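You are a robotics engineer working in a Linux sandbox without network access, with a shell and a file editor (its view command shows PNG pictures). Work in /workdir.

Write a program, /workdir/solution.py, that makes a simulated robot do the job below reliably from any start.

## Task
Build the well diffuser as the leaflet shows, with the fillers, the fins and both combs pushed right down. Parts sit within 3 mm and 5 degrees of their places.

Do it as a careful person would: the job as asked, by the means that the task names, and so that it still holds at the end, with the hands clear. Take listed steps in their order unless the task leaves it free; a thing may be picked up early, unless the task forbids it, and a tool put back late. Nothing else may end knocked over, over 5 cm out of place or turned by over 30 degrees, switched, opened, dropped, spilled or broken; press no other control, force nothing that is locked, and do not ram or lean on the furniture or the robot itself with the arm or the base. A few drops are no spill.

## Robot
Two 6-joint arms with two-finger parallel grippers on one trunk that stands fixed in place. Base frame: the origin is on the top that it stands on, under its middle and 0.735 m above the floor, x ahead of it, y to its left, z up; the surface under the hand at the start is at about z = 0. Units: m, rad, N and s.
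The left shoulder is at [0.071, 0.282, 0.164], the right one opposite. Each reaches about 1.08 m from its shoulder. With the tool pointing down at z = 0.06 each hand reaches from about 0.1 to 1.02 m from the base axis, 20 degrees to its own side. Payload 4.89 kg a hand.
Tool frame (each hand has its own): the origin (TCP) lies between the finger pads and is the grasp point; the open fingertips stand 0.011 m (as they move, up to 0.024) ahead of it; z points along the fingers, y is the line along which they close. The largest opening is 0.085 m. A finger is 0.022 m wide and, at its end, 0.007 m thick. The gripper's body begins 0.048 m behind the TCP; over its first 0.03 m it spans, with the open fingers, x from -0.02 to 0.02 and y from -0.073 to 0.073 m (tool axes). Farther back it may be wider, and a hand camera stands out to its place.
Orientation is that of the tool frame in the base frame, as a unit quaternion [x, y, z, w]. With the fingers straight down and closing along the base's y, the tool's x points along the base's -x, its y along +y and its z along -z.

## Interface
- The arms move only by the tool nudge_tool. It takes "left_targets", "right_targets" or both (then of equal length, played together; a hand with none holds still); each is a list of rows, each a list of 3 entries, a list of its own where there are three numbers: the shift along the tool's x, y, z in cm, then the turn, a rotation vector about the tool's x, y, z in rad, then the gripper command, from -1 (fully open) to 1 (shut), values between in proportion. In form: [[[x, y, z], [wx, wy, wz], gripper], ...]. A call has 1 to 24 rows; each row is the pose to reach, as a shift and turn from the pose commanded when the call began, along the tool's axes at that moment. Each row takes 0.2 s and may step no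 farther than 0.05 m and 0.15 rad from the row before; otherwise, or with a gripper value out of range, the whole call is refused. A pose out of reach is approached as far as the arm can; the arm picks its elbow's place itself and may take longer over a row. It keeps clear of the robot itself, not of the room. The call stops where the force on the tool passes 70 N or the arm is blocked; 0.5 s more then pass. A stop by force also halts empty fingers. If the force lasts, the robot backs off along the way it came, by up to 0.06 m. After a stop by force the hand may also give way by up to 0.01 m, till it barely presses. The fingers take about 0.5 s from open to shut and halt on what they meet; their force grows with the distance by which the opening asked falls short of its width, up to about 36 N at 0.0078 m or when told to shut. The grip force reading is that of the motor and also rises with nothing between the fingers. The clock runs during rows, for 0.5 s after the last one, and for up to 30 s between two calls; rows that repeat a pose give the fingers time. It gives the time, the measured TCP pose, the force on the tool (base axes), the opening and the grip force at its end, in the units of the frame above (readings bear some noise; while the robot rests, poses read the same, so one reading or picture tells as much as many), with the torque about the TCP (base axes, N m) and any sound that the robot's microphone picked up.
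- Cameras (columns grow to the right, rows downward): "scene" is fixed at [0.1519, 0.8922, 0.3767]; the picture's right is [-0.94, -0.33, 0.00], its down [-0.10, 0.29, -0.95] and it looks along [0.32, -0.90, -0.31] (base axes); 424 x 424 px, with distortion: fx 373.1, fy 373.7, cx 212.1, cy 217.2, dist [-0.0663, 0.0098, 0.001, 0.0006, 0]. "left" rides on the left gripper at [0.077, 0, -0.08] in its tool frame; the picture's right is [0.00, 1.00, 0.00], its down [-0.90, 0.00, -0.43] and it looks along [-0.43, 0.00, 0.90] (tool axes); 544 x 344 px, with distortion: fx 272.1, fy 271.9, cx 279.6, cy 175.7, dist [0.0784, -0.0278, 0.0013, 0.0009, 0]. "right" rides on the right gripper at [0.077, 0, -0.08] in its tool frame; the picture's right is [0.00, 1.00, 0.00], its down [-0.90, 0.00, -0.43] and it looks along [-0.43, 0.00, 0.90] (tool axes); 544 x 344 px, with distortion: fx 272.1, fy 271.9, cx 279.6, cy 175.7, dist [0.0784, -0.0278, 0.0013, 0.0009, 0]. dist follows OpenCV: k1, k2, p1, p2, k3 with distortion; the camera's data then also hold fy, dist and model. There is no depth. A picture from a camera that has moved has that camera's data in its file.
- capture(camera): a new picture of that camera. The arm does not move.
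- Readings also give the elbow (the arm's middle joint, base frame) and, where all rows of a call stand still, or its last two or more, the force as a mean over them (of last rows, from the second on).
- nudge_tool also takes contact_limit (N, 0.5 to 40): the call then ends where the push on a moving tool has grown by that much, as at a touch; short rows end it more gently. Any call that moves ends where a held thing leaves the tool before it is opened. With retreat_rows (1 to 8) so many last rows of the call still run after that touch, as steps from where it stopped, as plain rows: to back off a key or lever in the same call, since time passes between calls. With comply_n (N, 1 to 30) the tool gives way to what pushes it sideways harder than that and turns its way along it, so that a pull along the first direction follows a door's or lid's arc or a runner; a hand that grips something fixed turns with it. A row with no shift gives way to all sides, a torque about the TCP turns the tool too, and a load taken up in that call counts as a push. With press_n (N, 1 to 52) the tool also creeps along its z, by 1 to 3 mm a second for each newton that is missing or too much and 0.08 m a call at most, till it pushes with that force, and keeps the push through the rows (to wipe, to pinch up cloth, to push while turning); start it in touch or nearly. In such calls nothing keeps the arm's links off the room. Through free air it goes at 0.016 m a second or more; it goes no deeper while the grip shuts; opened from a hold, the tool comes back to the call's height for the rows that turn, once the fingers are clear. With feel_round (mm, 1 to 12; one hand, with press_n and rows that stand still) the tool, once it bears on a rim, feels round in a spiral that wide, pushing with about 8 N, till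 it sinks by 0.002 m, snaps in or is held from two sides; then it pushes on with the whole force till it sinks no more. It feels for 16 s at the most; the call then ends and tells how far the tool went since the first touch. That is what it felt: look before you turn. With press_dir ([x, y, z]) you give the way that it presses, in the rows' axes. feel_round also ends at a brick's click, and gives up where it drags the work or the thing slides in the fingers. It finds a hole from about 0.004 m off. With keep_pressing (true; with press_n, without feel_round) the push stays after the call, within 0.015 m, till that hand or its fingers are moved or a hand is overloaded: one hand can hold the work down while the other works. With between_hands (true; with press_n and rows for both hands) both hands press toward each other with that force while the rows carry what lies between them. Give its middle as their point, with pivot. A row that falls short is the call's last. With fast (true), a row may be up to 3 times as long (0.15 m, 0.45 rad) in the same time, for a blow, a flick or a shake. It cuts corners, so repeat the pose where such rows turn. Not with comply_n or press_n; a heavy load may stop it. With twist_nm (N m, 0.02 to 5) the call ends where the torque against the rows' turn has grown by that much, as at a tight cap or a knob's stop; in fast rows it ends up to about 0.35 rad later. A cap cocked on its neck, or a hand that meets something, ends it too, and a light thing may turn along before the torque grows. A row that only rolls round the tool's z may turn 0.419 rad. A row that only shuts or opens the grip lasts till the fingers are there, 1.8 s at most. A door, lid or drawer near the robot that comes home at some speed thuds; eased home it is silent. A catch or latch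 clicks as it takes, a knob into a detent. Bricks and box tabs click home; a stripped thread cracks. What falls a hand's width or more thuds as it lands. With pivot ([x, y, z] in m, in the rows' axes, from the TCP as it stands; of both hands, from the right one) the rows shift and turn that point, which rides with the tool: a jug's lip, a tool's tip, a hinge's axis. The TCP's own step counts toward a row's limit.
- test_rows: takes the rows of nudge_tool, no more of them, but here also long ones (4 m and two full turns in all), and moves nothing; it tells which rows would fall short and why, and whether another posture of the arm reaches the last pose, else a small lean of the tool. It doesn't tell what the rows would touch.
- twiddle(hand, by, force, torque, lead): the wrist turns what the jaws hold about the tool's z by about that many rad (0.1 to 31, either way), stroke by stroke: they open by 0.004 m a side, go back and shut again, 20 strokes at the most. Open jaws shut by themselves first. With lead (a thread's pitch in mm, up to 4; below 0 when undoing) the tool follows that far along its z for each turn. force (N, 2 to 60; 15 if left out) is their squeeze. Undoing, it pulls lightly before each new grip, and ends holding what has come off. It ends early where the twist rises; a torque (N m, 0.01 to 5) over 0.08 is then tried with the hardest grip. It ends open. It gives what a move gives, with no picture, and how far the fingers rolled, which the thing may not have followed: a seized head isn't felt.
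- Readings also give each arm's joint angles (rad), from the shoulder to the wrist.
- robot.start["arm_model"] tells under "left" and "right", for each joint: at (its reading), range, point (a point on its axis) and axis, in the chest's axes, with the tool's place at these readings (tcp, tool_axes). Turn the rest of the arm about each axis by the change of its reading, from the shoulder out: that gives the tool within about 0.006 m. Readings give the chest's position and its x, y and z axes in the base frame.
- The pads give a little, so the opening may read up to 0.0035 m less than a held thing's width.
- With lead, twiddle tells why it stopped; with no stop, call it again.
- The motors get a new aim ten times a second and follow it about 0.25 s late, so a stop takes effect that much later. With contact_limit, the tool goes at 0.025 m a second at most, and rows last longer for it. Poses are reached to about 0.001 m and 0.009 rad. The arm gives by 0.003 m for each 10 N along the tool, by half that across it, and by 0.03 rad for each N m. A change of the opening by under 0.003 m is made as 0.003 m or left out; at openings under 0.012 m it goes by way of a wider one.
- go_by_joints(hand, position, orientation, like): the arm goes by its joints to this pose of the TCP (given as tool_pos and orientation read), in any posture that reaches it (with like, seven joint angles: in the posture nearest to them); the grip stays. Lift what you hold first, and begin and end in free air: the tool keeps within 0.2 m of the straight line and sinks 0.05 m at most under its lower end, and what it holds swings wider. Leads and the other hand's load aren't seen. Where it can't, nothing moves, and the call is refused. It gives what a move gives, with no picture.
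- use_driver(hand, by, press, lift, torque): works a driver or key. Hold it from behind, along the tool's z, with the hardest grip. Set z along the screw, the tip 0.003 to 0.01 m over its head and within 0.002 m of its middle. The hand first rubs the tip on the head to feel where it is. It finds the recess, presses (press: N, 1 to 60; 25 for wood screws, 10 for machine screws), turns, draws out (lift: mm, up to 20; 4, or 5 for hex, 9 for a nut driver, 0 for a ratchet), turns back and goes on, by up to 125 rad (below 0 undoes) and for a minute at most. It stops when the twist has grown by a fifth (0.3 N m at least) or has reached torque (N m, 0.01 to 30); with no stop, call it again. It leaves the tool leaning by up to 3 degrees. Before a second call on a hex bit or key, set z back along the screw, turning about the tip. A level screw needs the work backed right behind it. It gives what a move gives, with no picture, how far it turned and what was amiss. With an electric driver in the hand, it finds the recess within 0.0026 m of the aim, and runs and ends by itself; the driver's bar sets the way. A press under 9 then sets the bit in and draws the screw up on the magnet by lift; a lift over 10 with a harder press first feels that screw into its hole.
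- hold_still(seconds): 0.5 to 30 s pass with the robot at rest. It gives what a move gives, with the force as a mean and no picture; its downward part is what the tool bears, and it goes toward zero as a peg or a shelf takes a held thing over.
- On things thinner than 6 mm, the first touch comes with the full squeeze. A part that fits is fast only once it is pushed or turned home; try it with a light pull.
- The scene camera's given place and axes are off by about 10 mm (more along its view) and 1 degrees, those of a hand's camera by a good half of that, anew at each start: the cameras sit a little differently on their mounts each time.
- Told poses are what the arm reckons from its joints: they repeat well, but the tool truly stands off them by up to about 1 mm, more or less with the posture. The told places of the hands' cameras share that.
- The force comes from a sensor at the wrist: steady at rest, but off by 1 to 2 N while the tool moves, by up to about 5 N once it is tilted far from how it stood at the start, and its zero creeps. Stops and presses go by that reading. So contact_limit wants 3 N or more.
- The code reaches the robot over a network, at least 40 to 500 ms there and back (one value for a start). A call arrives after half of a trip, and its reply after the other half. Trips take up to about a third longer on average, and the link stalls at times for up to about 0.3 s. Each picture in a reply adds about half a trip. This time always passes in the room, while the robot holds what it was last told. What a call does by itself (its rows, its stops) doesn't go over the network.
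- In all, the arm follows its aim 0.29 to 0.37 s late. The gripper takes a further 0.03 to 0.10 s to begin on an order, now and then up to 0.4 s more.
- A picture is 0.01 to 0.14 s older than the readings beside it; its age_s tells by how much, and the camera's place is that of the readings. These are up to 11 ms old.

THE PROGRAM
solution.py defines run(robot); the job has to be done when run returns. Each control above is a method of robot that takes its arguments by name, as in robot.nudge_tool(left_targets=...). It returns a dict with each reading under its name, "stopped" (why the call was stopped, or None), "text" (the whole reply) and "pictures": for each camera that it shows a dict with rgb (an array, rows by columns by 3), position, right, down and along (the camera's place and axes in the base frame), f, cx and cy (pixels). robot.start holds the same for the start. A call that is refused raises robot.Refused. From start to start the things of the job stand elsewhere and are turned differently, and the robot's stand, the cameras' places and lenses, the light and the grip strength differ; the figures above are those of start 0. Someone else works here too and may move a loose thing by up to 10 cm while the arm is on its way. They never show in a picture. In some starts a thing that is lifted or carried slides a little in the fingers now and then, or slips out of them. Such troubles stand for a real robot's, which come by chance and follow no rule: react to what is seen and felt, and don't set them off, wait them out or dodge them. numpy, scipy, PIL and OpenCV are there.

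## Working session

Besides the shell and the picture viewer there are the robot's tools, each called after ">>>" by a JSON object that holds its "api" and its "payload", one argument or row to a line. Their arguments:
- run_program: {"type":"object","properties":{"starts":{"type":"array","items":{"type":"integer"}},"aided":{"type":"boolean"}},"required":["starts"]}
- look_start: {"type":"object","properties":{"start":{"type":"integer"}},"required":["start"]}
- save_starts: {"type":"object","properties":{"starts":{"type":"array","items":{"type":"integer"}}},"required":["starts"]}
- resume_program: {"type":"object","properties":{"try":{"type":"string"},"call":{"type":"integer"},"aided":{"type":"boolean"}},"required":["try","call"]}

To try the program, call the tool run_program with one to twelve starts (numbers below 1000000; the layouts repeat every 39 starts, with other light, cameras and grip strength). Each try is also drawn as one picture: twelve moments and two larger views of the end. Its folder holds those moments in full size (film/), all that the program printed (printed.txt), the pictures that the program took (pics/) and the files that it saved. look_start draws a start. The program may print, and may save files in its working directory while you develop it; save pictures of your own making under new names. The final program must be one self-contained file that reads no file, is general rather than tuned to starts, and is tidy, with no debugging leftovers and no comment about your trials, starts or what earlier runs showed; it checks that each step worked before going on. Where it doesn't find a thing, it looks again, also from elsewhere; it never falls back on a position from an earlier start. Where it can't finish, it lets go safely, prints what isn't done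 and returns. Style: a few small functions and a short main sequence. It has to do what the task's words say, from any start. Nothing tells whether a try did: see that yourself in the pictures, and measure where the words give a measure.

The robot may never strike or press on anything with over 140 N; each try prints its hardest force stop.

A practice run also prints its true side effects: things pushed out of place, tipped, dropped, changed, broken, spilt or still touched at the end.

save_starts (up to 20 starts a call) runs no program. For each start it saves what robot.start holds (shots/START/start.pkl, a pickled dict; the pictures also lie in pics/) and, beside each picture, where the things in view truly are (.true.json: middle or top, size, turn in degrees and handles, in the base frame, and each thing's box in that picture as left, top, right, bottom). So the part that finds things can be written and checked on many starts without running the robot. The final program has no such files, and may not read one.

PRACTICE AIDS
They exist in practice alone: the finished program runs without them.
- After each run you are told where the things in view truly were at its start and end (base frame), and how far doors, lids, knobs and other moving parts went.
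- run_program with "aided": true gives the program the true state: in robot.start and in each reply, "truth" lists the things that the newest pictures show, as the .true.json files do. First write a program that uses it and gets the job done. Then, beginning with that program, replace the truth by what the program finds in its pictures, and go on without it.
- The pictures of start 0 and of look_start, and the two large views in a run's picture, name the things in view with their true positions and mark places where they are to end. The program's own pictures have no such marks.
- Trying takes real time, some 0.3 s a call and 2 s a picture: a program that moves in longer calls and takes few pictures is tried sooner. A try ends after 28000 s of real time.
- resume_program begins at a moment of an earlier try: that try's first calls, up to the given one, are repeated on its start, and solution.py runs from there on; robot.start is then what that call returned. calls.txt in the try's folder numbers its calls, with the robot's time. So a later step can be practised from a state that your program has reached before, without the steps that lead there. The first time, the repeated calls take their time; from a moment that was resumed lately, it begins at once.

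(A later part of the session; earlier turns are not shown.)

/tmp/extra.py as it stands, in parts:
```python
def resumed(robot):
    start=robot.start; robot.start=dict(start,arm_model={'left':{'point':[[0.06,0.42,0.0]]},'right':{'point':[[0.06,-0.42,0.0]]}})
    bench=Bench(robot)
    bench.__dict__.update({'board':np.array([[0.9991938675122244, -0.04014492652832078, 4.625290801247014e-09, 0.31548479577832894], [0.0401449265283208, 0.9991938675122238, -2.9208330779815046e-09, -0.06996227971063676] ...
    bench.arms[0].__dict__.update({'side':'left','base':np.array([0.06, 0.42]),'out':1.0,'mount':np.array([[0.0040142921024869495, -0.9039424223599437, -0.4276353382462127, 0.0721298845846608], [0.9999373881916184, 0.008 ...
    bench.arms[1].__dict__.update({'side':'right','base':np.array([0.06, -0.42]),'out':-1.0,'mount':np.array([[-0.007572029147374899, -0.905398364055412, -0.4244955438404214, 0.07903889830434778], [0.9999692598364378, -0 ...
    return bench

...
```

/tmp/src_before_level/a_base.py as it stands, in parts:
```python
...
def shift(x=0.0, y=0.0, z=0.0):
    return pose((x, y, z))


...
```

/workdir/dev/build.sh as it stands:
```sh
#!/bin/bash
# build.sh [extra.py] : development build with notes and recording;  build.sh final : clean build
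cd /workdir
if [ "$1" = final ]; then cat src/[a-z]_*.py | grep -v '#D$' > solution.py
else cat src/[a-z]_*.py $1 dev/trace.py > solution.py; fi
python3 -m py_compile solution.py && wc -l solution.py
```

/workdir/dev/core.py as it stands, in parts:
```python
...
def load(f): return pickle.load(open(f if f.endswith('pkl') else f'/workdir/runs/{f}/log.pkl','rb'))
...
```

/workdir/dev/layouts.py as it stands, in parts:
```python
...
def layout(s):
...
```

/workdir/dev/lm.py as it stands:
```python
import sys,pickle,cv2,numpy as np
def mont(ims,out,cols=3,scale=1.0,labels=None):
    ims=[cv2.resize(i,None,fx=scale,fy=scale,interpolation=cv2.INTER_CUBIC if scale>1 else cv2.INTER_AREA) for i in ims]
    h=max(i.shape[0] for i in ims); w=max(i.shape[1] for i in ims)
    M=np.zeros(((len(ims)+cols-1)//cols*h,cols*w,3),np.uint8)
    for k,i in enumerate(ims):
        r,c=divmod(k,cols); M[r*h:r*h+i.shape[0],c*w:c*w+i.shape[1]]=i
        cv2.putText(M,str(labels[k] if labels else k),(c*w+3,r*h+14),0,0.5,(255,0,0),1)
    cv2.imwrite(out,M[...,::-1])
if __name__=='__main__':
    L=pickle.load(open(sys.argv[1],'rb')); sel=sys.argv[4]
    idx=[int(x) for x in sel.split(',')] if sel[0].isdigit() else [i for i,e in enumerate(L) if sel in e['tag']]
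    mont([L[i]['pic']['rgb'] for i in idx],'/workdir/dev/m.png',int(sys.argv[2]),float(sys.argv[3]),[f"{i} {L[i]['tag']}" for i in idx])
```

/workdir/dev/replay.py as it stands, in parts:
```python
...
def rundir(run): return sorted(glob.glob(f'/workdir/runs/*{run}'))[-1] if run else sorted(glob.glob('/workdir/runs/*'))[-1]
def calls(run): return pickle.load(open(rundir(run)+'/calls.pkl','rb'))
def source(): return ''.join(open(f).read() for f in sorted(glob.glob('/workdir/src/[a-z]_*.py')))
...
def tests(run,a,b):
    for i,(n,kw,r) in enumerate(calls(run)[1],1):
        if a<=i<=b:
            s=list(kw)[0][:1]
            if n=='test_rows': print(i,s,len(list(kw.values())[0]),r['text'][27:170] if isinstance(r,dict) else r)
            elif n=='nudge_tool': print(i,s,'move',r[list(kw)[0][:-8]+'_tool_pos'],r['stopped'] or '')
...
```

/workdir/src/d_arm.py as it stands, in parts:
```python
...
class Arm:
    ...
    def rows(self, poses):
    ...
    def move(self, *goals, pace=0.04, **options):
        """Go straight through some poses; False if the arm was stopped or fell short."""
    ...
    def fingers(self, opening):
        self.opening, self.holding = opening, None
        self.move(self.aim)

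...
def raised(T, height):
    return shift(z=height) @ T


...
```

```bash
cd /workdir/dev; cat > t20.py <<'E'
from replay import *
for s,idx in ((1,(195,)),(8,(212,)),(19,(108,))):
    C=calls(f'028_start{s}')[1]; print('----',s,len(C))
    for i in idx:
        n,kw,r=C[i-1]; print(r['text'][:1500]); print([k for k in r])
E
python3 t20.py; grep -n -E '^(19[3-6]|21[1-3])' ../runs/028_start1/calls.txt | cut -c1-300
```

```text
---- 1 207
time: 296.3
left_tool_pos: [0.2334, 0.3196, 0.1005]
left_orientation: [0.215, 0.977, -0.003, 0.0]
left_ft_force: [0.7, 0.0, 1.0]
left_torque: [0.02, 0.1, 0.01]
left_grip_width: 0.0136
left_grasp_force: 0.0
left_joint angles: [-0.215, -0.906, 0.0, 2.691, 1.784, 1.566, -0.648]
left_elbow: [-0.265, 0.3421, 0.4259]
left hand out of reach, approached as far as the arm can: row 5 (row 5: the arm would meet the robot's body; short by 0.004 m and 0.0 rad)
right_tool_pos: [0.3232, -0.8662, 0.4198]
right_orientation: [0.604, 0.797, 0.0, -0.002]
right_ft_force: [0.2, 0.7, 0.4]
right_torque: [-0.15, 0.04, 0.01]
right_grip_width: 0.0389
right_grasp_force: 0.1
right_joint angles: [-1.299, 0.038, 0.0, 1.344, 1.379, 1.574, 0.0]
right_elbow: [0.0709, -0.4341, 0.5888]
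left joints allow a turn about the tool's z of: [0.349, 0.0]
chest position: [0.0001, -0.0001, 0.1639]
chest axes: [[1.0, 0.0, 0.0], [0.0, 1.0, 0.0], [0.0, 0.0, 1.0]]
['stopped', 'text', 'time', 'left_tool_pos', 'left_orientation', 'left_ft_force', 'left_torque', 'left_grip_width', 'left_grasp_force', 'left_joint angles', 'left_elbow', 'left hand out of reach, approached as far as the arm can', 'right_tool_pos', 'right_orientation', 'right_ft_force', 'right_torque', 'right_grip_width', 'right_grasp_force', 'right_joint angles', 'right_elbow', "left joints allow a turn about the tool's z of", 'chest position', 'chest axes', 'truth', 'pictures']
---- 8 348
time: 193.4
left_tool_pos: [0.1419, -0.2939, 0.0542]
left_orientation: [0.106, 0.994, -0.002, 0.0]
left_ft_force: [0.0, 0.5, 0.2]
left_torque: [-0.08, -0.02, 0.02]
left_grip_width: 0.0396
left_grasp_force: 0.1
left_joint angles: [1.269, 0.681, 0.0, 1.422, 2.105, 1.569, 1.056]
left_elbow: [0.133, 0.1631, 0.495]
left hand out of reach, approached as far as the arm can: row 5 (row 5: the arm would meet the robot's body; short by 0.003 m and 0.0 rad)
right_tool_pos: [-0.2158, -0.8595, 0.4182]
right_orientation: [0.932, 0.362, -0.001, 0.0]
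right_ft_force: [-0.8, 0.4, 0.2]
right_torque: [-0.03, -0.1, -0.01]
right_grip_width: 0.0389
right_grasp_force: 0.0
right_joint angles: [-2.393, 0.037, 0.0, 1.351, 1.389, 1.571, 0.007]
right_elbow: [0.0528, -0.4361, 0.5888]
left joints allow a turn about the tool's z of: [0.349, -0.524]
chest position: [-0.0001, 0.0002, 0.1641]
chest axes: [[1.0, 0.0, 0.0], [0.0, 1.0, 0.0], [0.0, 0.0, 1.0]]
['stopped', 'text', 'time', 'left_tool_pos', 'left_orientation', 'left_ft_force', 'left_torque', 'left_grip_width', 'left_grasp_force', 'left_joint angles', 'left_elbow', 'left hand out of reach, approached as far as the arm can', 'right_tool_pos', 'right_orientation', 'right_ft_force', 'right_torque', 'right_grip_width', 'right_grasp_force', 'right_joint angles', 'right_elbow', "left joints allow a turn about the tool's z of", 'chest position', 'chest axes', 'truth', 'pictures']
---- 19 118
time: 115.2
left_tool_pos: [0.5601, 0.2867, 0.4194]
left_orientation: [-0.002, 1.0, 0.001, -0.003]
left_ft_force: [-0.3, -0.6, 0.1]
left_torque: [0.05, -0.06, -0.01]
left_grip_width: 0.0163
left_grasp_force: 0.0
left_joint angles: [0.0, 0.038, 0.0, 1.344, 1.377, 1.571, 0.003]
left_elbow: [0.076, 0.4131, 0.5888]
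right_tool_pos: [0.4569, -0.6218, 0.1698]
right_orientation: [-0.003, 0.936, 0.001, -0.351]
right_ft_force: [-2.3, 0.8, -2.4]
right_torque: [-0.06, -0.04, 0.08]
right_grip_width: 0.0396
right_grasp_force: 0.1
right_joint angles: [-0.578, 0.325, 0.0, 1.655, 1.347, 1.937, -0.463]
right_elbow: [0.1771, -0.4879, 0.5671]
right joints allow a turn about the tool's z of: [3.491, -2.443]
the right wrist leant on something, up to 57 N
chest position: [0.0002, -0.0002, 0.164]
chest axes: [[1.0, 0.0002, 0.0], [-0.0002, 1.0, 0.0], [0.0, 0.0, 1.0]]
hardest press of base, trunk or arm so far: 54 N
stops so far: 1
stopped in row 4 (right hand): the arm was blocked (hand on something outside); the commanded pose is now the measured one
['stopped', 'text', 'time', 'left_tool_pos', 'left_orientation', 'left_ft_force', 'left_torque', 'left_grip_width', 'left_grasp_force', 'left_joint angles', 'left_elbow', 'right_tool_pos', 'right_orientation', 'right_ft_force', 'right_torque', 'right_grip_width', 'right_grasp_force', 'right_joint angles', 'right_elbow', "right joints allow a turn about the tool's z of", 'the right wrist leant on something, up to 57 N', 'chest position', 'chest axes', 'hardest press of base, trunk or arm so far', 'stops so far', 'stopped in row 4 (right hand)', 'truth', 'pictures']
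193:193 293.3 s nudge_tool
194:194 294.4 s nudge_tool
195:195 296.3 s nudge_tool
196:196 297.4 s nudge_tool
```

View /workdir/runs/028_start19/film.png

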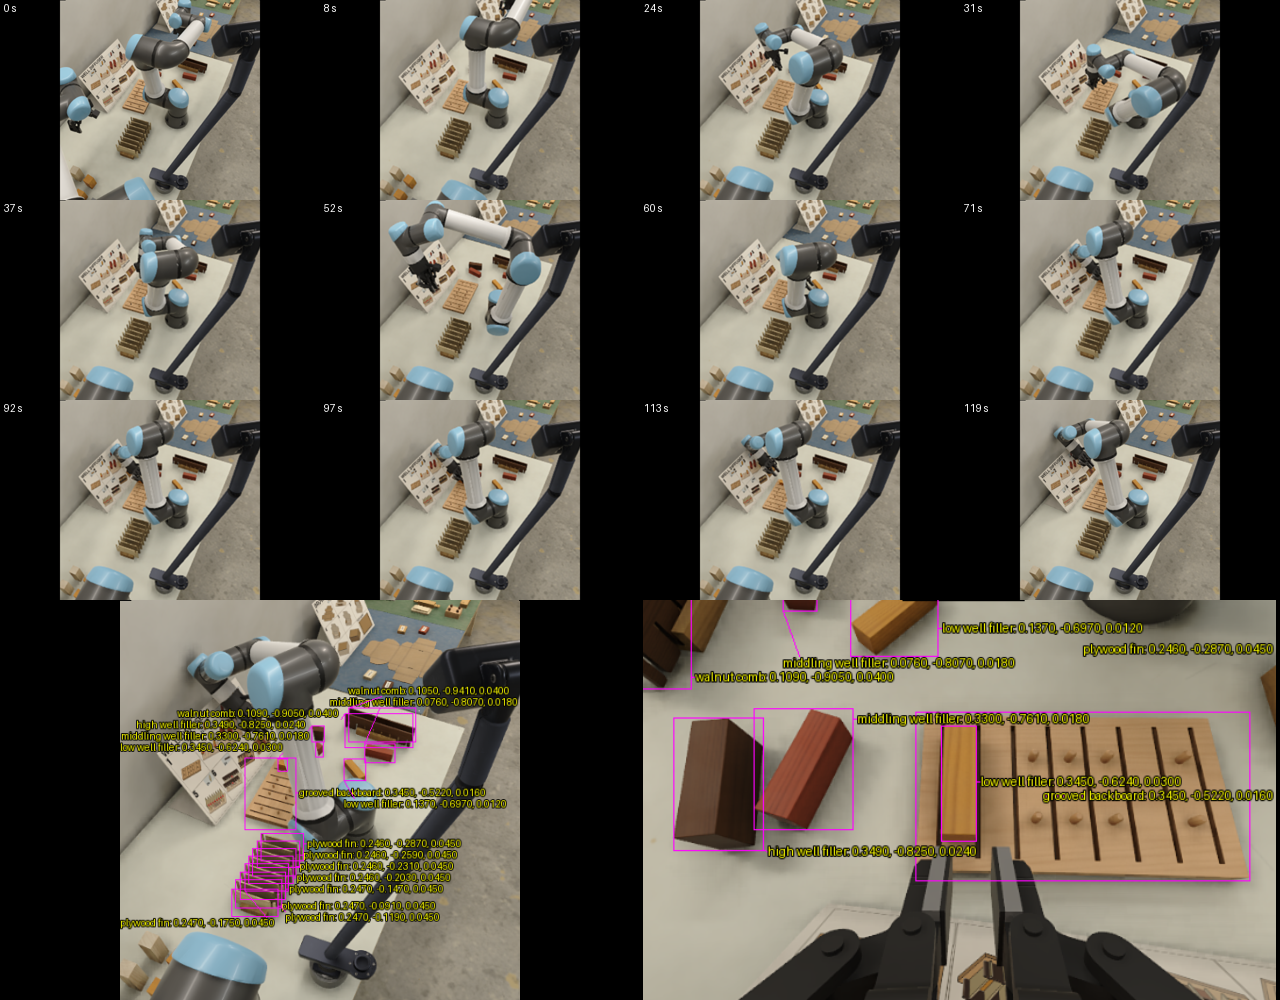

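```bash
cd /workdir/dev; cat > t20.py <<'E'
from replay import *
import re,collections
v=[];w=[]
for d in sorted(glob.glob('/workdir/runs/02[4-8]*')):
    if not os.path.exists(d+'/calls.pkl'): continue
    st,C=pickle.load(open(d+'/calls.pkl','rb'))
    for i,(n,kw,r) in enumerate(C,1):
        if not isinstance(r,dict): continue
        m=re.findall(r'\(row \d+: (.*?); short by ([\d.]+) m and ([\d.]+) rad',r['text'])
        for why,a,b in m:
            (v if n=='test_rows' else w).append((float(a),float(b),why[:50],d[-12:],i))
print(len(v)); print(*sorted(v)[:25],sep='\n'); print('moves'); print(*sorted(w)[:30],sep='\n')
print(collections.Counter(x[2] for x in v))
C=calls('028_start1')[1]
for i in range(183,189): print(i,C[i-1][0],np.round(list(C[i-1][1].values())[0][-1][0],1) if C[i-1][0]!='capture' else '',C[i-1][2]['text'][:200].replace('\n',' '))
E
python3 t20.py
```

```text
621
(0.001, 0.052, 'joint 6 at its end (1 is at the shoulder)', 's/028_start2', 122)
(0.002, 0.087, 'joint 6 at its end (1 is at the shoulder)', 's/024_start0', 124)
(0.002, 0.105, 'joint 6 at its end (1 is at the shoulder)', 's/027_start0', 127)
(0.002, 0.14, 'joint 6 at its end (1 is at the shoulder)', 's/024_start0', 132)
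(0.003, 0.052, 'joint 6 at its end (1 is at the shoulder)', '/028_start11', 157)
(0.003, 0.07, 'joint 6 at its end (1 is at the shoulder)', 's/024_start0', 133)
(0.003, 0.087, 'joint 6 at its end (1 is at the shoulder)', 's/027_start0', 136)
(0.003, 0.105, 'joint 6 at its end (1 is at the shoulder)', '/028_start11', 150)
(0.003, 0.157, 'joint 6 at its end (1 is at the shoulder)', 's/027_start0', 135)
(0.004, 0.0, "the arm would meet the robot's body", '/028_start10', 56)
(0.004, 0.0, "the arm would meet the robot's body", '/028_start10', 57)
(0.004, 0.0, "the arm would meet the robot's body", '/028_start11', 76)
(0.004, 0.0, "the arm would meet the robot's body", '/028_start19', 66)
(0.004, 0.0, "the arm would meet the robot's body", '/028_start19', 67)
(0.004, 0.0, "the arm would meet the robot's body", 's/028_start2', 116)
(0.004, 0.0, "the arm would meet the robot's body", 's/028_start2', 117)
(0.004, 0.0, "the arm would meet the robot's body", 's/028_start8', 169)
(0.004, 0.0, "the arm would meet the robot's body", 's/028_start8', 170)
(0.004, 0.017, "the arm would meet the robot's body", '/028_start11', 75)
(0.004, 0.017, "the arm would meet the robot's body", '/028_start11', 77)
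(0.004, 0.017, "the arm would meet the robot's body", '/028_start11', 78)
(0.004, 0.052, 'joint 6 at its end (1 is at the shoulder)', '/028_start11', 93)
(0.004, 0.052, 'joint 6 at its end (1 is at the shoulder)', 's/028_start5', 425)
(0.004, 0.175, 'joint 6 at its end (1 is at the shoulder)', '/028_start11', 158)
(0.004, 0.297, 'joint 6 at its end (1 is at the shoulder)', '/028_start11', 162)
moves
(0.003, 0.0, "the arm would meet the robot's body", 's/028_start8', 212)
(0.004, 0.0, "the arm would meet the robot's body", 's/027_start8', 212)
(0.004, 0.0, "the arm would meet the robot's body", 's/028_start1', 195)
(0.007, 0.0, "the arm would meet the robot's body", 's/027_start8', 334)
Counter({"the arm would meet the robot's body": 442, 'the arm would meet the other arm': 126, 'joint 6 at its end (1 is at the shoulder)': 46, "the arm can't take that pose from this posture": 3, 'joint 1 at its end (1 is at the shoulder)': 2, 'joint 3 at its end (1 is at the shoulder)': 2})
183 test_rows [ 21.  -92.3 -24.9] every row is in reach
184 nudge_tool [ 11.4 -63.  -21.5] time: 279.8 left_tool_pos: [0.5338, 0.6392, 0.418] left_orientation: [-0.339, 0.941, -0.001, -0.006] left_ft_force: [-0.6, -0.1, -0.8] left_torque: [0.02, -0.1, -0.01] left_grip_width: 0.0396 left_gra
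185 nudge_tool [-20.8 -22.8  -3.5] time: 282.7 left_tool_pos: [0.5339, 0.6391, 0.4179] left_orientation: [-0.339, 0.941, -0.001, -0.006] left_ft_force: [-0.4, -0.4, -0.5] left_torque: [0.08, -0.08, 0.0] left_grip_width: 0.0396 left_gra
186 test_rows [43.1 -5.5 31. ] every row is in reach
187 test_rows [ 57.  -40.9  33.4] every row is in reach
188 test_rows [43.1 -5.5 24.5] every row is in reach
```

```bash
cd /workdir; grep -l DROPPED runs/*/notes.txt; for r in 028_start7 028_start9; do grep -B6 -A8 DROPPED runs/$r/notes.txt; done; cat dev/s.sh; cat dev/resume.py dev/x4.py
```

```text
runs/024_start9/notes.txt
runs/028_start7/notes.txt
runs/028_start9/notes.txt
[146] board 0.975 outline 1 [-0.285  0.235] 1.72
[146] check [40 40 40 40 40] [0 0 0 0 0]
[148] == high filler right at [ 0.364 -0.231] grip [-0.     0.     0.037] 1.22e-16
[151] part high filler 0.864 0.989 [0.3 0.2 5.2] [ 0.094 -0.192] 3.27
[156] gripped 0.0288
[159] TEXT stopped in row 5 (right hand): the held thing left the tool; the commanded pose is now the measured one
[159] DROPPED high filler [ 0.343 -0.159  0.147]
[180] sighting high filler 0.642 0.814 [ 0.364 -0.192]
[182] == high filler right at [ 0.362 -0.19 ] grip [-0.     0.     0.037] 1.22e-16
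[185] part high filler 0.608 0.537 [0.4 0.2 5.8] [-0.3 -1.3] -6.56
[188] sighting high filler 0.641 0.672 [ 0.362 -0.194]
[190] == high filler right at [ 0.363 -0.191] grip [-0.     0.     0.037] 1.22e-16
[193] part high filler 0.605 0.6 [0.3 0.2 5.9] [-4.4 -0.2] 7.77
[196] sighting high filler 0.64 0.641 [ 0.365 -0.193]
[201] sighting high filler 0.708 0.622 [ 0.364 -0.191]
[154] board 0.952 outline 0 [0.065 0.051] 0.0265
[154] check [40 40 40 40 40] [0 0 0 0 0]
[156] == high filler right at [ 0.397 -0.285] grip [-0.     0.     0.037] 1.22e-16
[159] part high filler 0.853 0.947 [0.2 0.2 4.9] [-0.598  0.009] -3.38
[164] gripped 0.0288
[165] TEXT stopped in row 3 (right hand): the held thing left the tool; the commanded pose is now the measured one
[165] DROPPED high filler [ 0.396 -0.285  0.086]
[186] sighting high filler 0.638 0.434 [ 0.39  -0.248]
[191] sighting high filler 0.643 0.732 [ 0.388 -0.247]
[195] == high filler right at [ 0.389 -0.244] grip [-0.     0.     0.037] 1.22e-16
[198] part high filler 0.599 0.558 [0.3 0.2 6.2] [-2.5 -0.5] 5.18
[201] sighting high filler 0.638 0.562 [ 0.389 -0.247]
[206] sighting high filler 0.673 0.636 [ 0.388 -0.247]
[211] sighting high filler 0.545 0.462 [ 0.389 -0.25 ]
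[214] sighting high filler 0.683 0.434 [ 0.391 -0.253]
#!/bin/bash
# s.sh N : short digest of all runs of batch N
for d in /workdir/runs/$1_*/; do echo "$(basename $d): $(grep -c '\] check' $d/notes.txt) checks, $(wc -l < $d/calls.txt) calls; $(tr '\n' ' ' < $d/printed.txt | tail -c 200)"; done
"""resume.py run call extra.py : build solution.py whose resumed(robot) gives the bench as it was at that call"""
import sys,subprocess
from replay import *
run,call,extra=sys.argv[1],int(sys.argv[2]),sys.argv[3]
ns=replay(run,until=call); b=ns['bench']
def pack(x):
    if isinstance(x,np.ndarray): return f'np.array({x.tolist()})'
    if isinstance(x,ns['Part']): return f'Part({x.kind!r},{pack(x.place)})'
    if isinstance(x,ns['Box']): return f'Box({pack(x.size)},{pack(x.place)})'
    if isinstance(x,(list,tuple)): return '['+','.join(map(pack,x))+']'
    if isinstance(x,dict): return '{'+','.join(f'{k!r}:{pack(v)}' for k,v in x.items())+'}'
    if isinstance(x,np.generic): return repr(x.item())
    return repr(x)
st=calls(run)[0]
src='\n\ndef resumed(robot):\n    start=robot.start; robot.start=dict(start,arm_model=%s)\n    bench=Bench(robot)\n'%pack({s:{'point':[list(st['arm_model'][s]['point'][0])]} for s in ('left','right')})
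src+='    bench.__dict__.update(%s)\n'%pack({k:v for k,v in b.__dict__.items() if k!='arms'})
for i,a in enumerate(b.arms): src+='    bench.arms[%d].__dict__.update(%s)\n'%(i,pack({k:v for k,v in a.__dict__.items() if k!='robot'}))
src+='    return bench\n'
open('/tmp/extra.py','w').write(src+open(extra).read())
subprocess.run(['/workdir/dev/build.sh','/tmp/extra.py'])

def run(robot):
    bench = resumed(robot); arm = bench.arms[0]
    def look(tag):
        arm.look(); T = [t for t in _CALLS[-1][2].get('truth', []) if t['name'] == 'plywood fin']
        t = min(T, key=lambda t: np.linalg.norm(t['centre'] - arm.tool[:3, 3]))
        note(tag, arm.width, apply(inv(arm.tool), t['centre']) * 1e3, t['tilt'], t['foot_top_z'], arm.tool[:3,3]*1e3, turn_of(arm.tool @ inv(hand_down((0,0,0), yaw_of(arm.tool))))*1e3, arm.force)
    arm.aim = arm.tool
    arm.fingers(0.014); look('open')
    arm.move(backed_off(arm.aim, 0.09), pace=0.04); look('up 90')
    arm.move(backed_off(arm.aim, -0.08), pace=0.01); look('down')
    arm.move(backed_off(arm.aim, 0.08), pace=0.04); look('up 90')
```

```bash
cd /workdir; cat dev/layouts.py; python3 dev/layouts.py | head -60
```

```text
import json,pickle,numpy as np,glob
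def layout(s):
    th={}
    for c in ['scene','left','right']:
        for t in json.load(open(f'/workdir/shots/{s}/pics/000_{c}.true.json'))['things']:
            th[(t['name'],tuple(np.round(t['centre'],2)))]=t
    for f in glob.glob('/workdir/runs/01[01]_start*/log.pkl'):
        if int(f.split('start')[1].split('/')[0])%39==s:
            L=pickle.load(open(f,'rb'))
            for t in L[0].get('all',[]):
                if not any(u['name']==t['name'] and np.linalg.norm(np.subtract(u['centre'],t['centre']))<0.012 for u in th.values()): th[(t['name'],tuple(np.round(t['centre'],2)))]=t
    return list(th.values())
if __name__=='__main__':
  for s in range(39):
    T=layout(s); st=pickle.load(open(f'/workdir/shots/{s}/start.pkl','rb'))
    def near(name,b):
        P=[np.array(t['centre'][:2])+u*t['size'][0]/2*np.array([np.cos(np.radians(t['yaw'])),np.sin(np.radians(t['yaw']))]) for t in T if name in t['name'] for u in np.linspace(-1,1,9)]
        if not P: return '   -   '
        d=np.array(P)-b; r=np.linalg.norm(d,axis=1); k=r<0.23
        return f'{r.min():.2f}'+(f" az {np.degrees(np.arctan2(d[k,1],d[k,0])).min():.0f}..{np.degrees(np.arctan2(d[k,1],d[k,0])).max():.0f}" if k.any() else '')
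    B=[t for t in T if 'board' in t['name']]
    print(s,'n',len(T),'finL',near('fin',(.06,.42)),'finR',near('fin',(.06,-.42)),'comb',near('comb',(.06,-.42)),'B',B and (B[0]['centre'][:2],B[0]['yaw']),'hL %.2f hR %.2f'%(-st['left_joint angles'][0],-st['right_joint angles'][0]), np.round(st['left_tool_pos'],2),np.round(st['right_tool_pos'],2))
0 n 16 finL 0.22 az -10..-3 finR 0.69 comb 0.19 az -11..1 B ([0.314, -0.067], -178.0) hL 0.08 hR -0.22 [0.66 0.33 0.3 ] [ 0.59 -0.17  0.32]
1 n 16 finL 0.15 az -31..20 finR 0.75 comb 0.21 az 27..27 B ([0.351, 0.08], -79.0) hL 0.41 hR -0.53 [0.59 0.5  0.28] [ 0.47 -0.02  0.35]
2 n 16 finL 0.11 az -63..22 finR 0.69 comb 0.16 az 17..35 B ([0.25, 0.112], -179.0) hL -0.00 hR -0.55 [0.26 0.29 0.28] [ 0.47 -0.01  0.35]
3 n 16 finL 0.15 az -29..38 finR 0.77 comb 0.20 az 30..39 B ([0.188, 0.1], -94.0) hL 0.59 hR -0.69 [0.43 0.51 0.35] [0.47 0.09 0.27]
4 n 17 finL 0.21 az -29..-0 finR 0.67 comb 0.17 az 3..17 B ([0.214, 0.017], -168.0) hL 0.34 hR -0.34 [0.62 0.47 0.33] [ 0.55 -0.1   0.32]
5 n 16 finL 0.35 finR 0.77 comb 0.14 az 15..41 B ([0.249, 0.091], 27.0) hL 0.30 hR -0.38 [0.52 0.42 0.25] [ 0.56 -0.08  0.25]
6 n 16 finL 0.17 az -14..19 finR 0.75 comb 0.20 az 31..44 B ([0.311, 0.119], -162.0) hL 1.57 hR -0.60 [0.19 1.06 0.22] [0.47 0.03 0.28]
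7 n 16 finL 0.17 az -43..5 finR 0.68 comb 0.17 az -1..13 B ([0.291, -0.005], 94.0) hL -0.03 hR -0.17 [0.55 0.27 0.34] [ 0.57 -0.2   0.35]
8 n 17 finL 0.19 az -45..3 finR 0.67 comb 0.13 az -0..15 B ([0.296, 0.033], 171.0) hL 0.29 hR -0.28 [0.53 0.42 0.33] [ 0.54 -0.14  0.26]
9 n 16 finL 0.27 finR 0.70 comb 0.14 az -32..-3 B ([0.333, -0.001], -86.0) hL -0.02 hR -0.29 [0.55 0.27 0.25] [ 0.54 -0.13  0.25]
10 n 16 finL 0.33 finR 0.56 comb 0.19 az -85..-39 B ([0.307, -0.15], 176.0) hL -0.34 hR 1.14 [0.62 0.08 0.27] [ 0.35 -0.74  0.26]
11 n 17 finL 0.22 az -30..-26 finR 0.61 comb 0.13 az -44..-17 B ([0.262, -0.06], -121.0) hL -0.24 hR 0.18 [0.54 0.16 0.32] [ 0.61 -0.39  0.31]
12 n 16 finL 0.22 az -10..-10 finR 0.65 comb 0.24 B ([0.319, 0.018], -170.0) hL -0.07 hR -0.20 [0.5  0.25 0.32] [ 0.53 -0.19  0.34]
13 n 16 finL 0.27 finR 0.78 comb 0.17 az 24..43 B ([0.346, 0.043], -180.0) hL 0.44 hR -0.46 [0.53 0.49 0.3 ] [ 0.56 -0.02  0.31]
14 n 16 finL 0.30 finR 0.72 comb 0.19 az 9..22 B ([0.426, 0.036], -92.0) hL 0.06 hR -0.24 [0.58 0.32 0.31] [ 0.59 -0.15  0.3 ]
15 n 16 finL 0.17 az -35..-9 finR 0.64 comb 0.19 az -3..10 B ([0.257, 0.029], 161.0) hL 0.11 hR -0.30 [0.55 0.34 0.24] [ 0.55 -0.13  0.28]
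16 n 16 finL 0.21 az -19..3 finR 0.80 comb 0.15 az 24..54 B ([0.369, 0.117], 156.0) hL 1.26 hR -0.62 [0.31 0.75 0.29] [0.47 0.04 0.3 ]
17 n 16 finL 0.28 finR 0.64 comb 0.16 az -31..-14 B ([0.218, -0.068], -150.0) hL -0.14 hR -0.17 [0.52 0.22 0.34] [ 0.52 -0.2   0.3 ]
18 n 16 finL 0.22 az -6..22 finR 0.77 comb 0.28 B ([0.289, 0.098], 19.0) hL 0.47 hR -0.68 [0.55 0.51 0.33] [0.39 0.02 0.34]
19 n 16 finL 0.53 finR 0.18 az 36..57 comb 0.48 B ([0.344, -0.523], 90.0) hL -0.69 hR 1.67 [ 0.39 -0.02  0.34] [ 0.16 -0.8   0.28]
20 n 16 finL 0.17 az -18..14 finR 0.73 comb 0.11 az 15..41 B ([0.312, 0.107], -3.0) hL 0.31 hR -0.64 [0.47 0.41 0.33] [0.47 0.05 0.28]
21 n 16 finL 0.34 finR 0.71 comb 0.27 B ([0.31, 0.015], 20.0) hL 0.08 hR -0.12 [0.52 0.32 0.26] [ 0.57 -0.23  0.28]
22 n 16 finL 0.23 az 6..20 finR 0.77 comb 0.11 az 19..81 B ([0.347, 0.075], -88.0) hL 1.17 hR -0.58 [0.34 0.74 0.26] [0.47 0.01 0.28]
23 n 16 finL 0.33 finR 0.79 comb 0.14 az 14..51 B ([0.266, 0.123], -166.0) hL 0.47 hR -0.66 [0.45 0.47 0.26] [0.39 0.   0.35]
24 n 16 finL 0.15 az -47..15 finR 0.70 comb 0.12 az 7..30 B ([0.307, 0.043], 97.0) hL 0.35 hR -0.33 [0.59 0.47 0.29] [ 0.55 -0.11  0.28]
25 n 16 finL 0.30 finR 0.71 comb 0.14 az 10..27 B ([0.236, 0.053], 23.0) hL 0.21 hR -0.30 [0.48 0.37 0.33] [ 0.55 -0.13  0.27]
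26 n 18 finL 0.16 az -26..12 finR 0.70 comb 0.14 az 13..34 B ([0.226, -0.005], 4.0) hL 0.02 hR -0.43 [0.48 0.29 0.32] [ 0.47 -0.09  0.35]
27 n 16 finL 0.17 az -35..24 finR 0.75 comb 0.21 az 41..50 B ([0.214, 0.072], -13.0) hL 0.57 hR -0.62 [0.5  0.54 0.28] [0.47 0.04 0.26]
28 n 16 finL 0.33 finR 0.82 comb 0.14 az 19..48 B ([0.268, 0.141], 8.0) hL 0.38 hR -0.64 [0.49 0.45 0.32] [0.47 0.05 0.24]
29 n 16 finL 0.24 finR 0.71 comb 0.16 az 15..36 B ([0.222, 0.041], 138.0) hL 0.37 hR -0.33 [0.58 0.48 0.3 ] [ 0.55 -0.11  0.31]
30 n 16 finL 0.29 finR 0.71 comb 0.24 B ([0.213, 0.116], -90.0) hL 0.29 hR -0.43 [0.58 0.44 0.28] [ 0.56 -0.04  0.28]
31 n 16 finL 0.21 az -26..18 finR 0.77 comb 0.13 az 22..50 B ([0.314, 0.114], -152.0) hL 0.34 hR -0.47 [0.46 0.42 0.32] [ 0.56 -0.02  0.24]
32 n 16 finL 0.14 az -27..10 finR 0.70 comb 0.23 az 5..5 B ([0.371, 0.025], 28.0) hL 0.12 hR -0.20 [0.54 0.34 0.3 ] [ 0.62 -0.17  0.31]
33 n 16 finL 0.23 az -27..-13 finR 0.68 comb 0.21 az -9..-1 B ([0.351, 0.073], 176.0) hL 0.32 hR -0.31 [0.65 0.47 0.28] [ 0.61 -0.1   0.25]
34 n 16 finL 0.20 az -33..4 finR 0.73 comb 0.15 az 25..55 B ([0.309, 0.103], 0.0) hL 0.50 hR -0.47 [0.49 0.5  0.35] [ 0.56 -0.01  0.3 ]
35 n 16 finL 0.14 az -56..13 finR 0.68 comb 0.18 az 11..24 B ([0.206, 0.041], -94.0) hL 0.17 hR -0.46 [0.5  0.36 0.26] [ 0.47 -0.07  0.25]
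36 n 16 finL 0.20 az -37..14 finR 0.73 comb 0.17 az 11..32 B ([0.343, 0.027], -75.0) hL 0.23 hR -0.35 [0.68 0.43 0.27] [ 0.55 -0.1   0.3 ]
37 n 16 finL 0.16 az -39..1 finR 0.67 comb 0.15 az 6..21 B ([0.221, 0.021], 170.0) hL 0.22 hR -0.42 [0.48 0.38 0.3 ] [ 0.56 -0.05  0.25]
38 n 16 finL 0.23 finR 0.80 comb 0.16 az 32..54 B ([0.279, 0.101], -93.0) hL 0.35 hR -0.46 [0.44 0.41 0.31] [ 0.56 -0.02  0.27]
```

```bash
cd /workdir/dev; cat > t21.py <<'E'
from layouts import *
import collections
names=collections.Counter()
for s in range(39):
    T=layout(s); names.update(t['name'] for t in T)
print(names)
st=pickle.load(open('/workdir/shots/0/start.pkl','rb')); print(st['arm_model']['left'])
print(json.load(open('/workdir/shots/0/pics/000_scene.true.json'))['things'][0])
E
python3 t21.py; ls /workdir/dev /workdir/runs | head -150 | tr '\n' ' '
```

```text
Counter({'plywood fin': 312, 'walnut comb': 77, 'middling well filler': 75, 'low well filler': 72, 'grooved backboard': 39, 'high well filler': 38, 'leaflet': 13, 'slotted fin holder': 3})
{'at': [-0.07837, 0.24627, 0.0, 1.40953, 1.65667, 1.57027, -0.07871], 'range': [[-2.96706, 2.96706], [-1.65806, 1.95477], [0.0, 0.0], [0.03491, 2.86234], [-1.15192, 4.76475], [-2.96706, 2.96706], [-3.05433, 3.05433]], 'point': [[0.06, 0.42, 0.0], [0.0708, 0.2824, 0.0], [0.0708, 0.2824, 0.0], [0.1639, 0.4211, 0.4122], [0.5532, 0.4517, 0.3789], [0.5632, 0.3251, 0.3789], [0.663, 0.3328, 0.279]], 'axis': [[0.0, 0.0, -1.0], [-0.0782, 0.9969, 0.0], [0.0, 0.0, 0.0], [-0.0782, 0.9969, 0.0], [0.0782, -0.9969, 0.0], [0.9969, 0.0782, 0.001], [-0.001, 0.0004, 1.0]], 'slides': [False, False, False, False, False, False, False], 'tcp': [0.6631, 0.3328, 0.137], 'tool_axes': [[-1.0, 0.0005, -0.001], [0.0005, 1.0, -0.0004], [0.001, -0.0004, -1.0]]}
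{'name': 'grooved backboard', 'centre': [0.314, -0.067, 0.016], 'size': [0.276, 0.152, 0.032], 'yaw': -178.0, 'tilt': 0, 'foot_top_z': [0.0, 0.032], 'box': [215, 220, 324, 255]}
/workdir/dev: build.sh cal1.py col.py col2.py core.py held.pkl held.py lay.py layouts.py lib0.py lib1.py lm.py m.png m2.png m_left.png m_right.png mont.py mounts.pkl n.sh pr.sh replay.py resume.py s.sh sb.pkl sb.py strip.py sub.py t1.py t10.py t11.py t12.py t13.py t14.py t15.py t2.py t20.py t21.py t3.py t4.py t5.py t6.py t7.py t8.py t9.py trace.py x1.py x2.py x3.py x4.py  /workdir/runs: 004_start7 005_start7 006_start7 007_start7 008_start7 009_start7 010_start10 010_start19 010_start4 011_start1 011_start11 011_start15 011_start22 011_start26 011_start43 011_start49 011_start6 011_start8 012_start2 013_start7 014_start7 015_start7 016_start7 017_start7 018_start7 019_start7 020_start7 021_start7 022_start7 023_start0 023_start4 023_start5 023_start9 024_start0 024_start9 025_start0 026_start0 027_start0 027_start1 027_start2 027_start3 027_start6 027_start8 028_start1 028_start10 028_start11 028_start19 028_start2 028_start3 028_start5 028_start7 028_start8 028_start9 
```

```bash
cd /workdir/dev; cat > t21.py <<'E'
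from layouts import *
for s in range(39):
    T=layout(s); B=[t for t in T if 'board' in t['name']][0]
    for t in T:
        if t['name']=='leaflet': print(s,t['centre'],t['size'],t['yaw'],t['tilt'],t['foot_top_z'],'board',B['centre'][:2],B['yaw'], 'max part x',max(u['centre'][0] for u in T if u is not t))
E
python3 t21.py; cat lm.py
```

```text
2 [0.556, 0.0, 0.133] [0.42, 0.193, 0.265] -99.0 0 [0.0, 0.265] board [0.25, 0.112] -179.0 max part x 0.357
4 [0.55, -0.078, 0.133] [0.42, 0.193, 0.265] -98.0 0 [0.0, 0.265] board [0.214, 0.017] -168.0 max part x 0.364
5 [0.667, 0.054, 0.133] [0.42, 0.193, 0.265] -97.0 0 [0.0, 0.265] board [0.249, 0.091] 27.0 max part x 0.482
8 [0.594, 0.012, 0.133] [0.42, 0.193, 0.265] -94.0 0 [0.0, 0.265] board [0.296, 0.033] 171.0 max part x 0.406
9 [0.598, -0.096, 0.133] [0.42, 0.193, 0.265] -96.0 0 [0.0, 0.265] board [0.333, -0.001] -86.0 max part x 0.454
11 [0.596, -0.194, 0.133] [0.42, 0.193, 0.265] -95.0 0 [0.0, 0.265] board [0.262, -0.06] -121.0 max part x 0.402
14 [0.659, -0.023, 0.133] [0.42, 0.193, 0.265] -95.0 0 [0.0, 0.265] board [0.426, 0.036] -92.0 max part x 0.473
17 [0.587, 0.014, 0.133] [0.42, 0.193, 0.265] -87.0 0 [0.0, 0.265] board [0.218, -0.068] -150.0 max part x 0.411
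26 [0.517, 0.004, 0.133] [0.42, 0.193, 0.265] -96.0 0 [0.0, 0.265] board [0.226, -0.005] 4.0 max part x 0.348
27 [0.539, 0.118, 0.133] [0.42, 0.193, 0.265] -90.0 0 [0.0, 0.265] board [0.214, 0.072] -13.0 max part x 0.376
29 [0.598, 0.019, 0.133] [0.42, 0.193, 0.265] -93.0 0 [0.0, 0.265] board [0.222, 0.041] 138.0 max part x 0.412
35 [0.51, 0.136, 0.133] [0.42, 0.193, 0.265] -96.0 0 [0.0, 0.265] board [0.206, 0.041] -94.0 max part x 0.421
38 [0.615, 0.055, 0.133] [0.42, 0.193, 0.265] -92.0 0 [0.0, 0.265] board [0.279, 0.101] -93.0 max part x 0.453
import sys,pickle,cv2,numpy as np
def mont(ims,out,cols=3,scale=1.0,labels=None):
    ims=[cv2.resize(i,None,fx=scale,fy=scale,interpolation=cv2.INTER_CUBIC if scale>1 else cv2.INTER_AREA) for i in ims]
    h=max(i.shape[0] for i in ims); w=max(i.shape[1] for i in ims)
    M=np.zeros(((len(ims)+cols-1)//cols*h,cols*w,3),np.uint8)
    for k,i in enumerate(ims):
        r,c=divmod(k,cols); M[r*h:r*h+i.shape[0],c*w:c*w+i.shape[1]]=i
        cv2.putText(M,str(labels[k] if labels else k),(c*w+3,r*h+14),0,0.5,(255,0,0),1)
    cv2.imwrite(out,M[...,::-1])
if __name__=='__main__':
    L=pickle.load(open(sys.argv[1],'rb')); sel=sys.argv[4]
    idx=[int(x) for x in sel.split(',')] if sel[0].isdigit() else [i for i,e in enumerate(L) if sel in e['tag']]
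    mont([L[i]['pic']['rgb'] for i in idx],'/workdir/dev/m.png',int(sys.argv[2]),float(sys.argv[3]),[f"{i} {L[i]['tag']}" for i in idx])
```

```bash
cd /workdir/dev; cat > t20.py <<'E'
from replay import *
C=calls('028_start2')[1]
for i in range(150,168):
    n,kw,r=C[i-1]
    if n=='capture': continue
    k=list(kw)[0]; side=k[:-8]
    print(i,n,side,[np.round(x[0],1).tolist() for x in kw[k]][:2] if n=='test_rows' else (r[side+'_tool_pos'],r['right_joint angles'][0]), r['text'][:150].replace('\n',' ') if n=='test_rows' else '')
E
python3 t20.py; grep -E '^\[1[56]' ../runs/028_start2/notes.txt
```

```text
150 nudge_tool right ([0.3214, -0.8674, 0.4188], -1.306) 
151 test_rows left [[-0.0, 0.0, 0.0], [8.8, -7.9, 3.1]] left hand would fall short: row 9, 10, 11 (row 9: the arm would meet the other arm; short by 0.01 m and 0.0 rad; another posture of the arm reaches th
152 test_rows left [[-0.0, 0.0, 0.0], [7.1, -5.8, 5.7]] left hand would fall short: row 12, 13, 14 (row 12: the arm would meet the other arm; short by 0.01 m and 0.0 rad; another posture of the arm reaches 
153 test_rows left [[-0.0, 0.0, 0.0], [8.8, -7.9, 3.1]] left hand would fall short: row 9, 10, 11 (row 9: the arm would meet the other arm; short by 0.01 m and 0.0 rad; another posture of the arm reaches th
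154 test_rows left [[-0.0, 0.0, 0.0], [7.1, -5.8, 5.7]] left hand would fall short: row 12, 13, 14 (row 12: the arm would meet the other arm; short by 0.01 m and 0.0 rad; another posture of the arm reaches 
155 test_rows left [[-0.0, 0.0, 0.0], [8.1, -6.9, 2.8]] left hand would fall short: row 10, 11, 12 (row 10: the arm would meet the other arm; short by 0.032 m and 0.0 rad; no clear posture reaches the last 
156 test_rows left [[-0.0, 0.0, 0.0], [7.1, -5.8, 5.7]] left hand would fall short: row 12, 13, 14 (row 12: the arm would meet the other arm; short by 0.032 m and 0.0 rad; no clear posture reaches the last 
157 test_rows left [[-0.0, 0.0, 0.0], [8.4, -7.8, 3.1]] every row is in reach
158 test_rows left [[-0.0, 0.0, 0.0], [8.7, -6.1, 5.5]] every row is in reach
159 test_rows left [[-0.0, 0.0, 0.0], [8.4, -7.8, 3.1]] every row is in reach
160 nudge_tool left ([0.109, -0.2617, 0.1295], -1.306) 
162 nudge_tool left ([0.1095, -0.2611, 0.0692], -1.306) 
163 nudge_tool left ([0.1097, -0.2613, 0.0391], -1.306) 
164 nudge_tool left ([0.1097, -0.2613, 0.0394], -1.306) 
165 nudge_tool left ([0.1095, -0.2611, 0.0646], -1.306) 
166 test_rows left [[-0.0, 0.0, -7.9], [-7.1, 6.2, -7.9]] left hand would fall short: row 1 (row 1: the arm would meet the other arm; short by 0.027 m and 0.0 rad; another posture of the arm reaches the last 
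167 test_rows left [[-0.0, 0.0, -7.9], [-8.6, 6.0, -8.9]] left hand would fall short: row 1 (row 1: the arm would meet the other arm; short by 0.027 m and 0.0 rad; another posture of the arm reaches the last 
[158] == middling filler left at [ 0.081 -0.273] grip [0.03  0.    0.021] 1.22e-16
[161] part middling filler 0.888 0.797 [0.2 0.2 5.2] [0.7 1.1] -6.56
[164] gripped 0.0283
```

```bash
cd /workdir/dev; cat > x5.py <<'E'

def run(robot):
    bench = resumed(robot); arm = bench.arms[0]
    def t(tag, T): print(tag, robot.test_rows(**arm.rows([T]))["text"][:140])
    for d in (0.002,0.005,0.01,0.02):
        t(f'held +y {d}', shift(0,d,0.079) @ arm.aim)
    t('held +x', shift(0.005,0,0.079) @ arm.aim); t('held -x', shift(-0.005,0,0.079) @ arm.aim)
    arm.move(raised(arm.aim,-0.024)); arm.fingers(0.039)
    t('open', shift(0,0,0.103) @ arm.aim)
    t('open', shift(0,-0.002,0.103) @ arm.aim)
    t('open', shift(0,-0.005,0.103) @ arm.aim)
    t('open', shift(0,-0.01,0.103) @ arm.aim)
E
python3 resume.py 028_start2 165 x5.py
```

```text
1280 solution.py
```

>>> {"api": "resume_program", "payload": {
  "try": "028_start2",
  "call": 165
}}

```text
start 2: the program ran to its end; ended at 204 s after 12 calls; force stops 0; side effects: none; picture: runs/029_start2/film.png
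truly, at the start (base frame, m): grooved backboard middle [0.25, 0.112, 0.016], turned -179.0 degrees; low well filler middle [0.132, -0.062, 0.012], turned 156.0 degrees; low well filler middle [0.105, -0.174, 0.012], turned -119.0 degrees; middling well filler middle [0.253, -0.093, 0.018], turned 10.0 degrees; high well filler middle [0.357, -0.216, 0.024], turned -92.0 degrees; plywood fin middle [0.261, 0.452, 0.045], turned -24.0 degrees; plywood fin middle [0.25, 0.426, 0.045], turned -24.0 degrees; plywood fin middle [0.239, 0.401, 0.045], turned -24.0 degrees; plywood fin middle [0.227, 0.375, 0.045], turned -24.0 degrees; plywood fin middle [0.216, 0.35, 0.045], turned -24.0 degrees; plywood fin middle [0.205, 0.324, 0.045], turned -24.0 degrees; plywood fin middle [0.194, 0.298, 0.045], turned -24.0 degrees; plywood fin middle [0.182, 0.273, 0.045], turned -24.0 degrees; walnut comb middle [0.342, -0.321, 0.04], turned -3.0 degrees; walnut comb middle [0.341, -0.357, 0.04], turned -3.0 degrees; leaflet middle [0.556, 0.0, 0.133], turned -99.0 degrees
truly, at the end (base frame, m): grooved backboard middle [0.25, 0.111, 0.016], turned -179.0 degrees; low well filler middle [0.149, 0.11, 0.03], turned -179.0 degrees; middling well filler middle [0.082, -0.272, 0.018], turned -69.0 degrees; middling well filler middle [0.216, 0.11, 0.036], turned 1.0 degrees; high well filler middle [0.357, -0.216, 0.024], turned -92.0 degrees; plywood fin middle [0.261, 0.452, 0.045], turned -24.0 degrees; plywood fin middle [0.25, 0.426, 0.045], turned -24.0 degrees; plywood fin middle [0.239, 0.401, 0.045], turned -24.0 degrees; plywood fin middle [0.227, 0.375, 0.045], turned -24.0 degrees; plywood fin middle [0.216, 0.35, 0.045], turned -24.0 degrees; plywood fin middle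 [0.205, 0.324, 0.045], turned -24.0 degrees; plywood fin middle [0.194, 0.298, 0.045], turned -24.0 degrees; plywood fin middle [0.182, 0.273, 0.045], turned -24.0 degrees; leaflet middle [0.453, -0.995, 0.133], turned -97.0 degrees; walnut sample middle [0.145, -0.688, 0.008], turned -93.0 degrees; maple sample middle [0.239, -0.744, 0.008], turned -102.0 degrees
held +y 0.002 every row is in reach
held +y 0.005 every row is in reach
held +y 0.01 every row is in reach
held +y 0.02 every row is in reach
held +x left hand would fall short: row 1 (row 1: the arm would meet the other arm; short by 0.061 m and 0.0 rad; no clear posture reaches the last 
held -x every row is in reach
open left hand would fall short: row 1 (row 1: the arm would meet the other arm; short by 0.072 m and 0.0 rad; no clear posture reaches the last 
open left hand would fall short: row 1 (row 1: the arm would meet the other arm; short by 0.076 m and 0.0 rad; no clear posture reaches the last 
open left hand would fall short: row 1 (row 1: the arm would meet the other arm; short by 0.08 m and 0.0 rad; no clear posture reaches the last p
open left hand would fall short: row 1 (row 1: the arm would meet the other arm; short by 0.083 m and 0.0 rad; no clear posture reaches the last
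```

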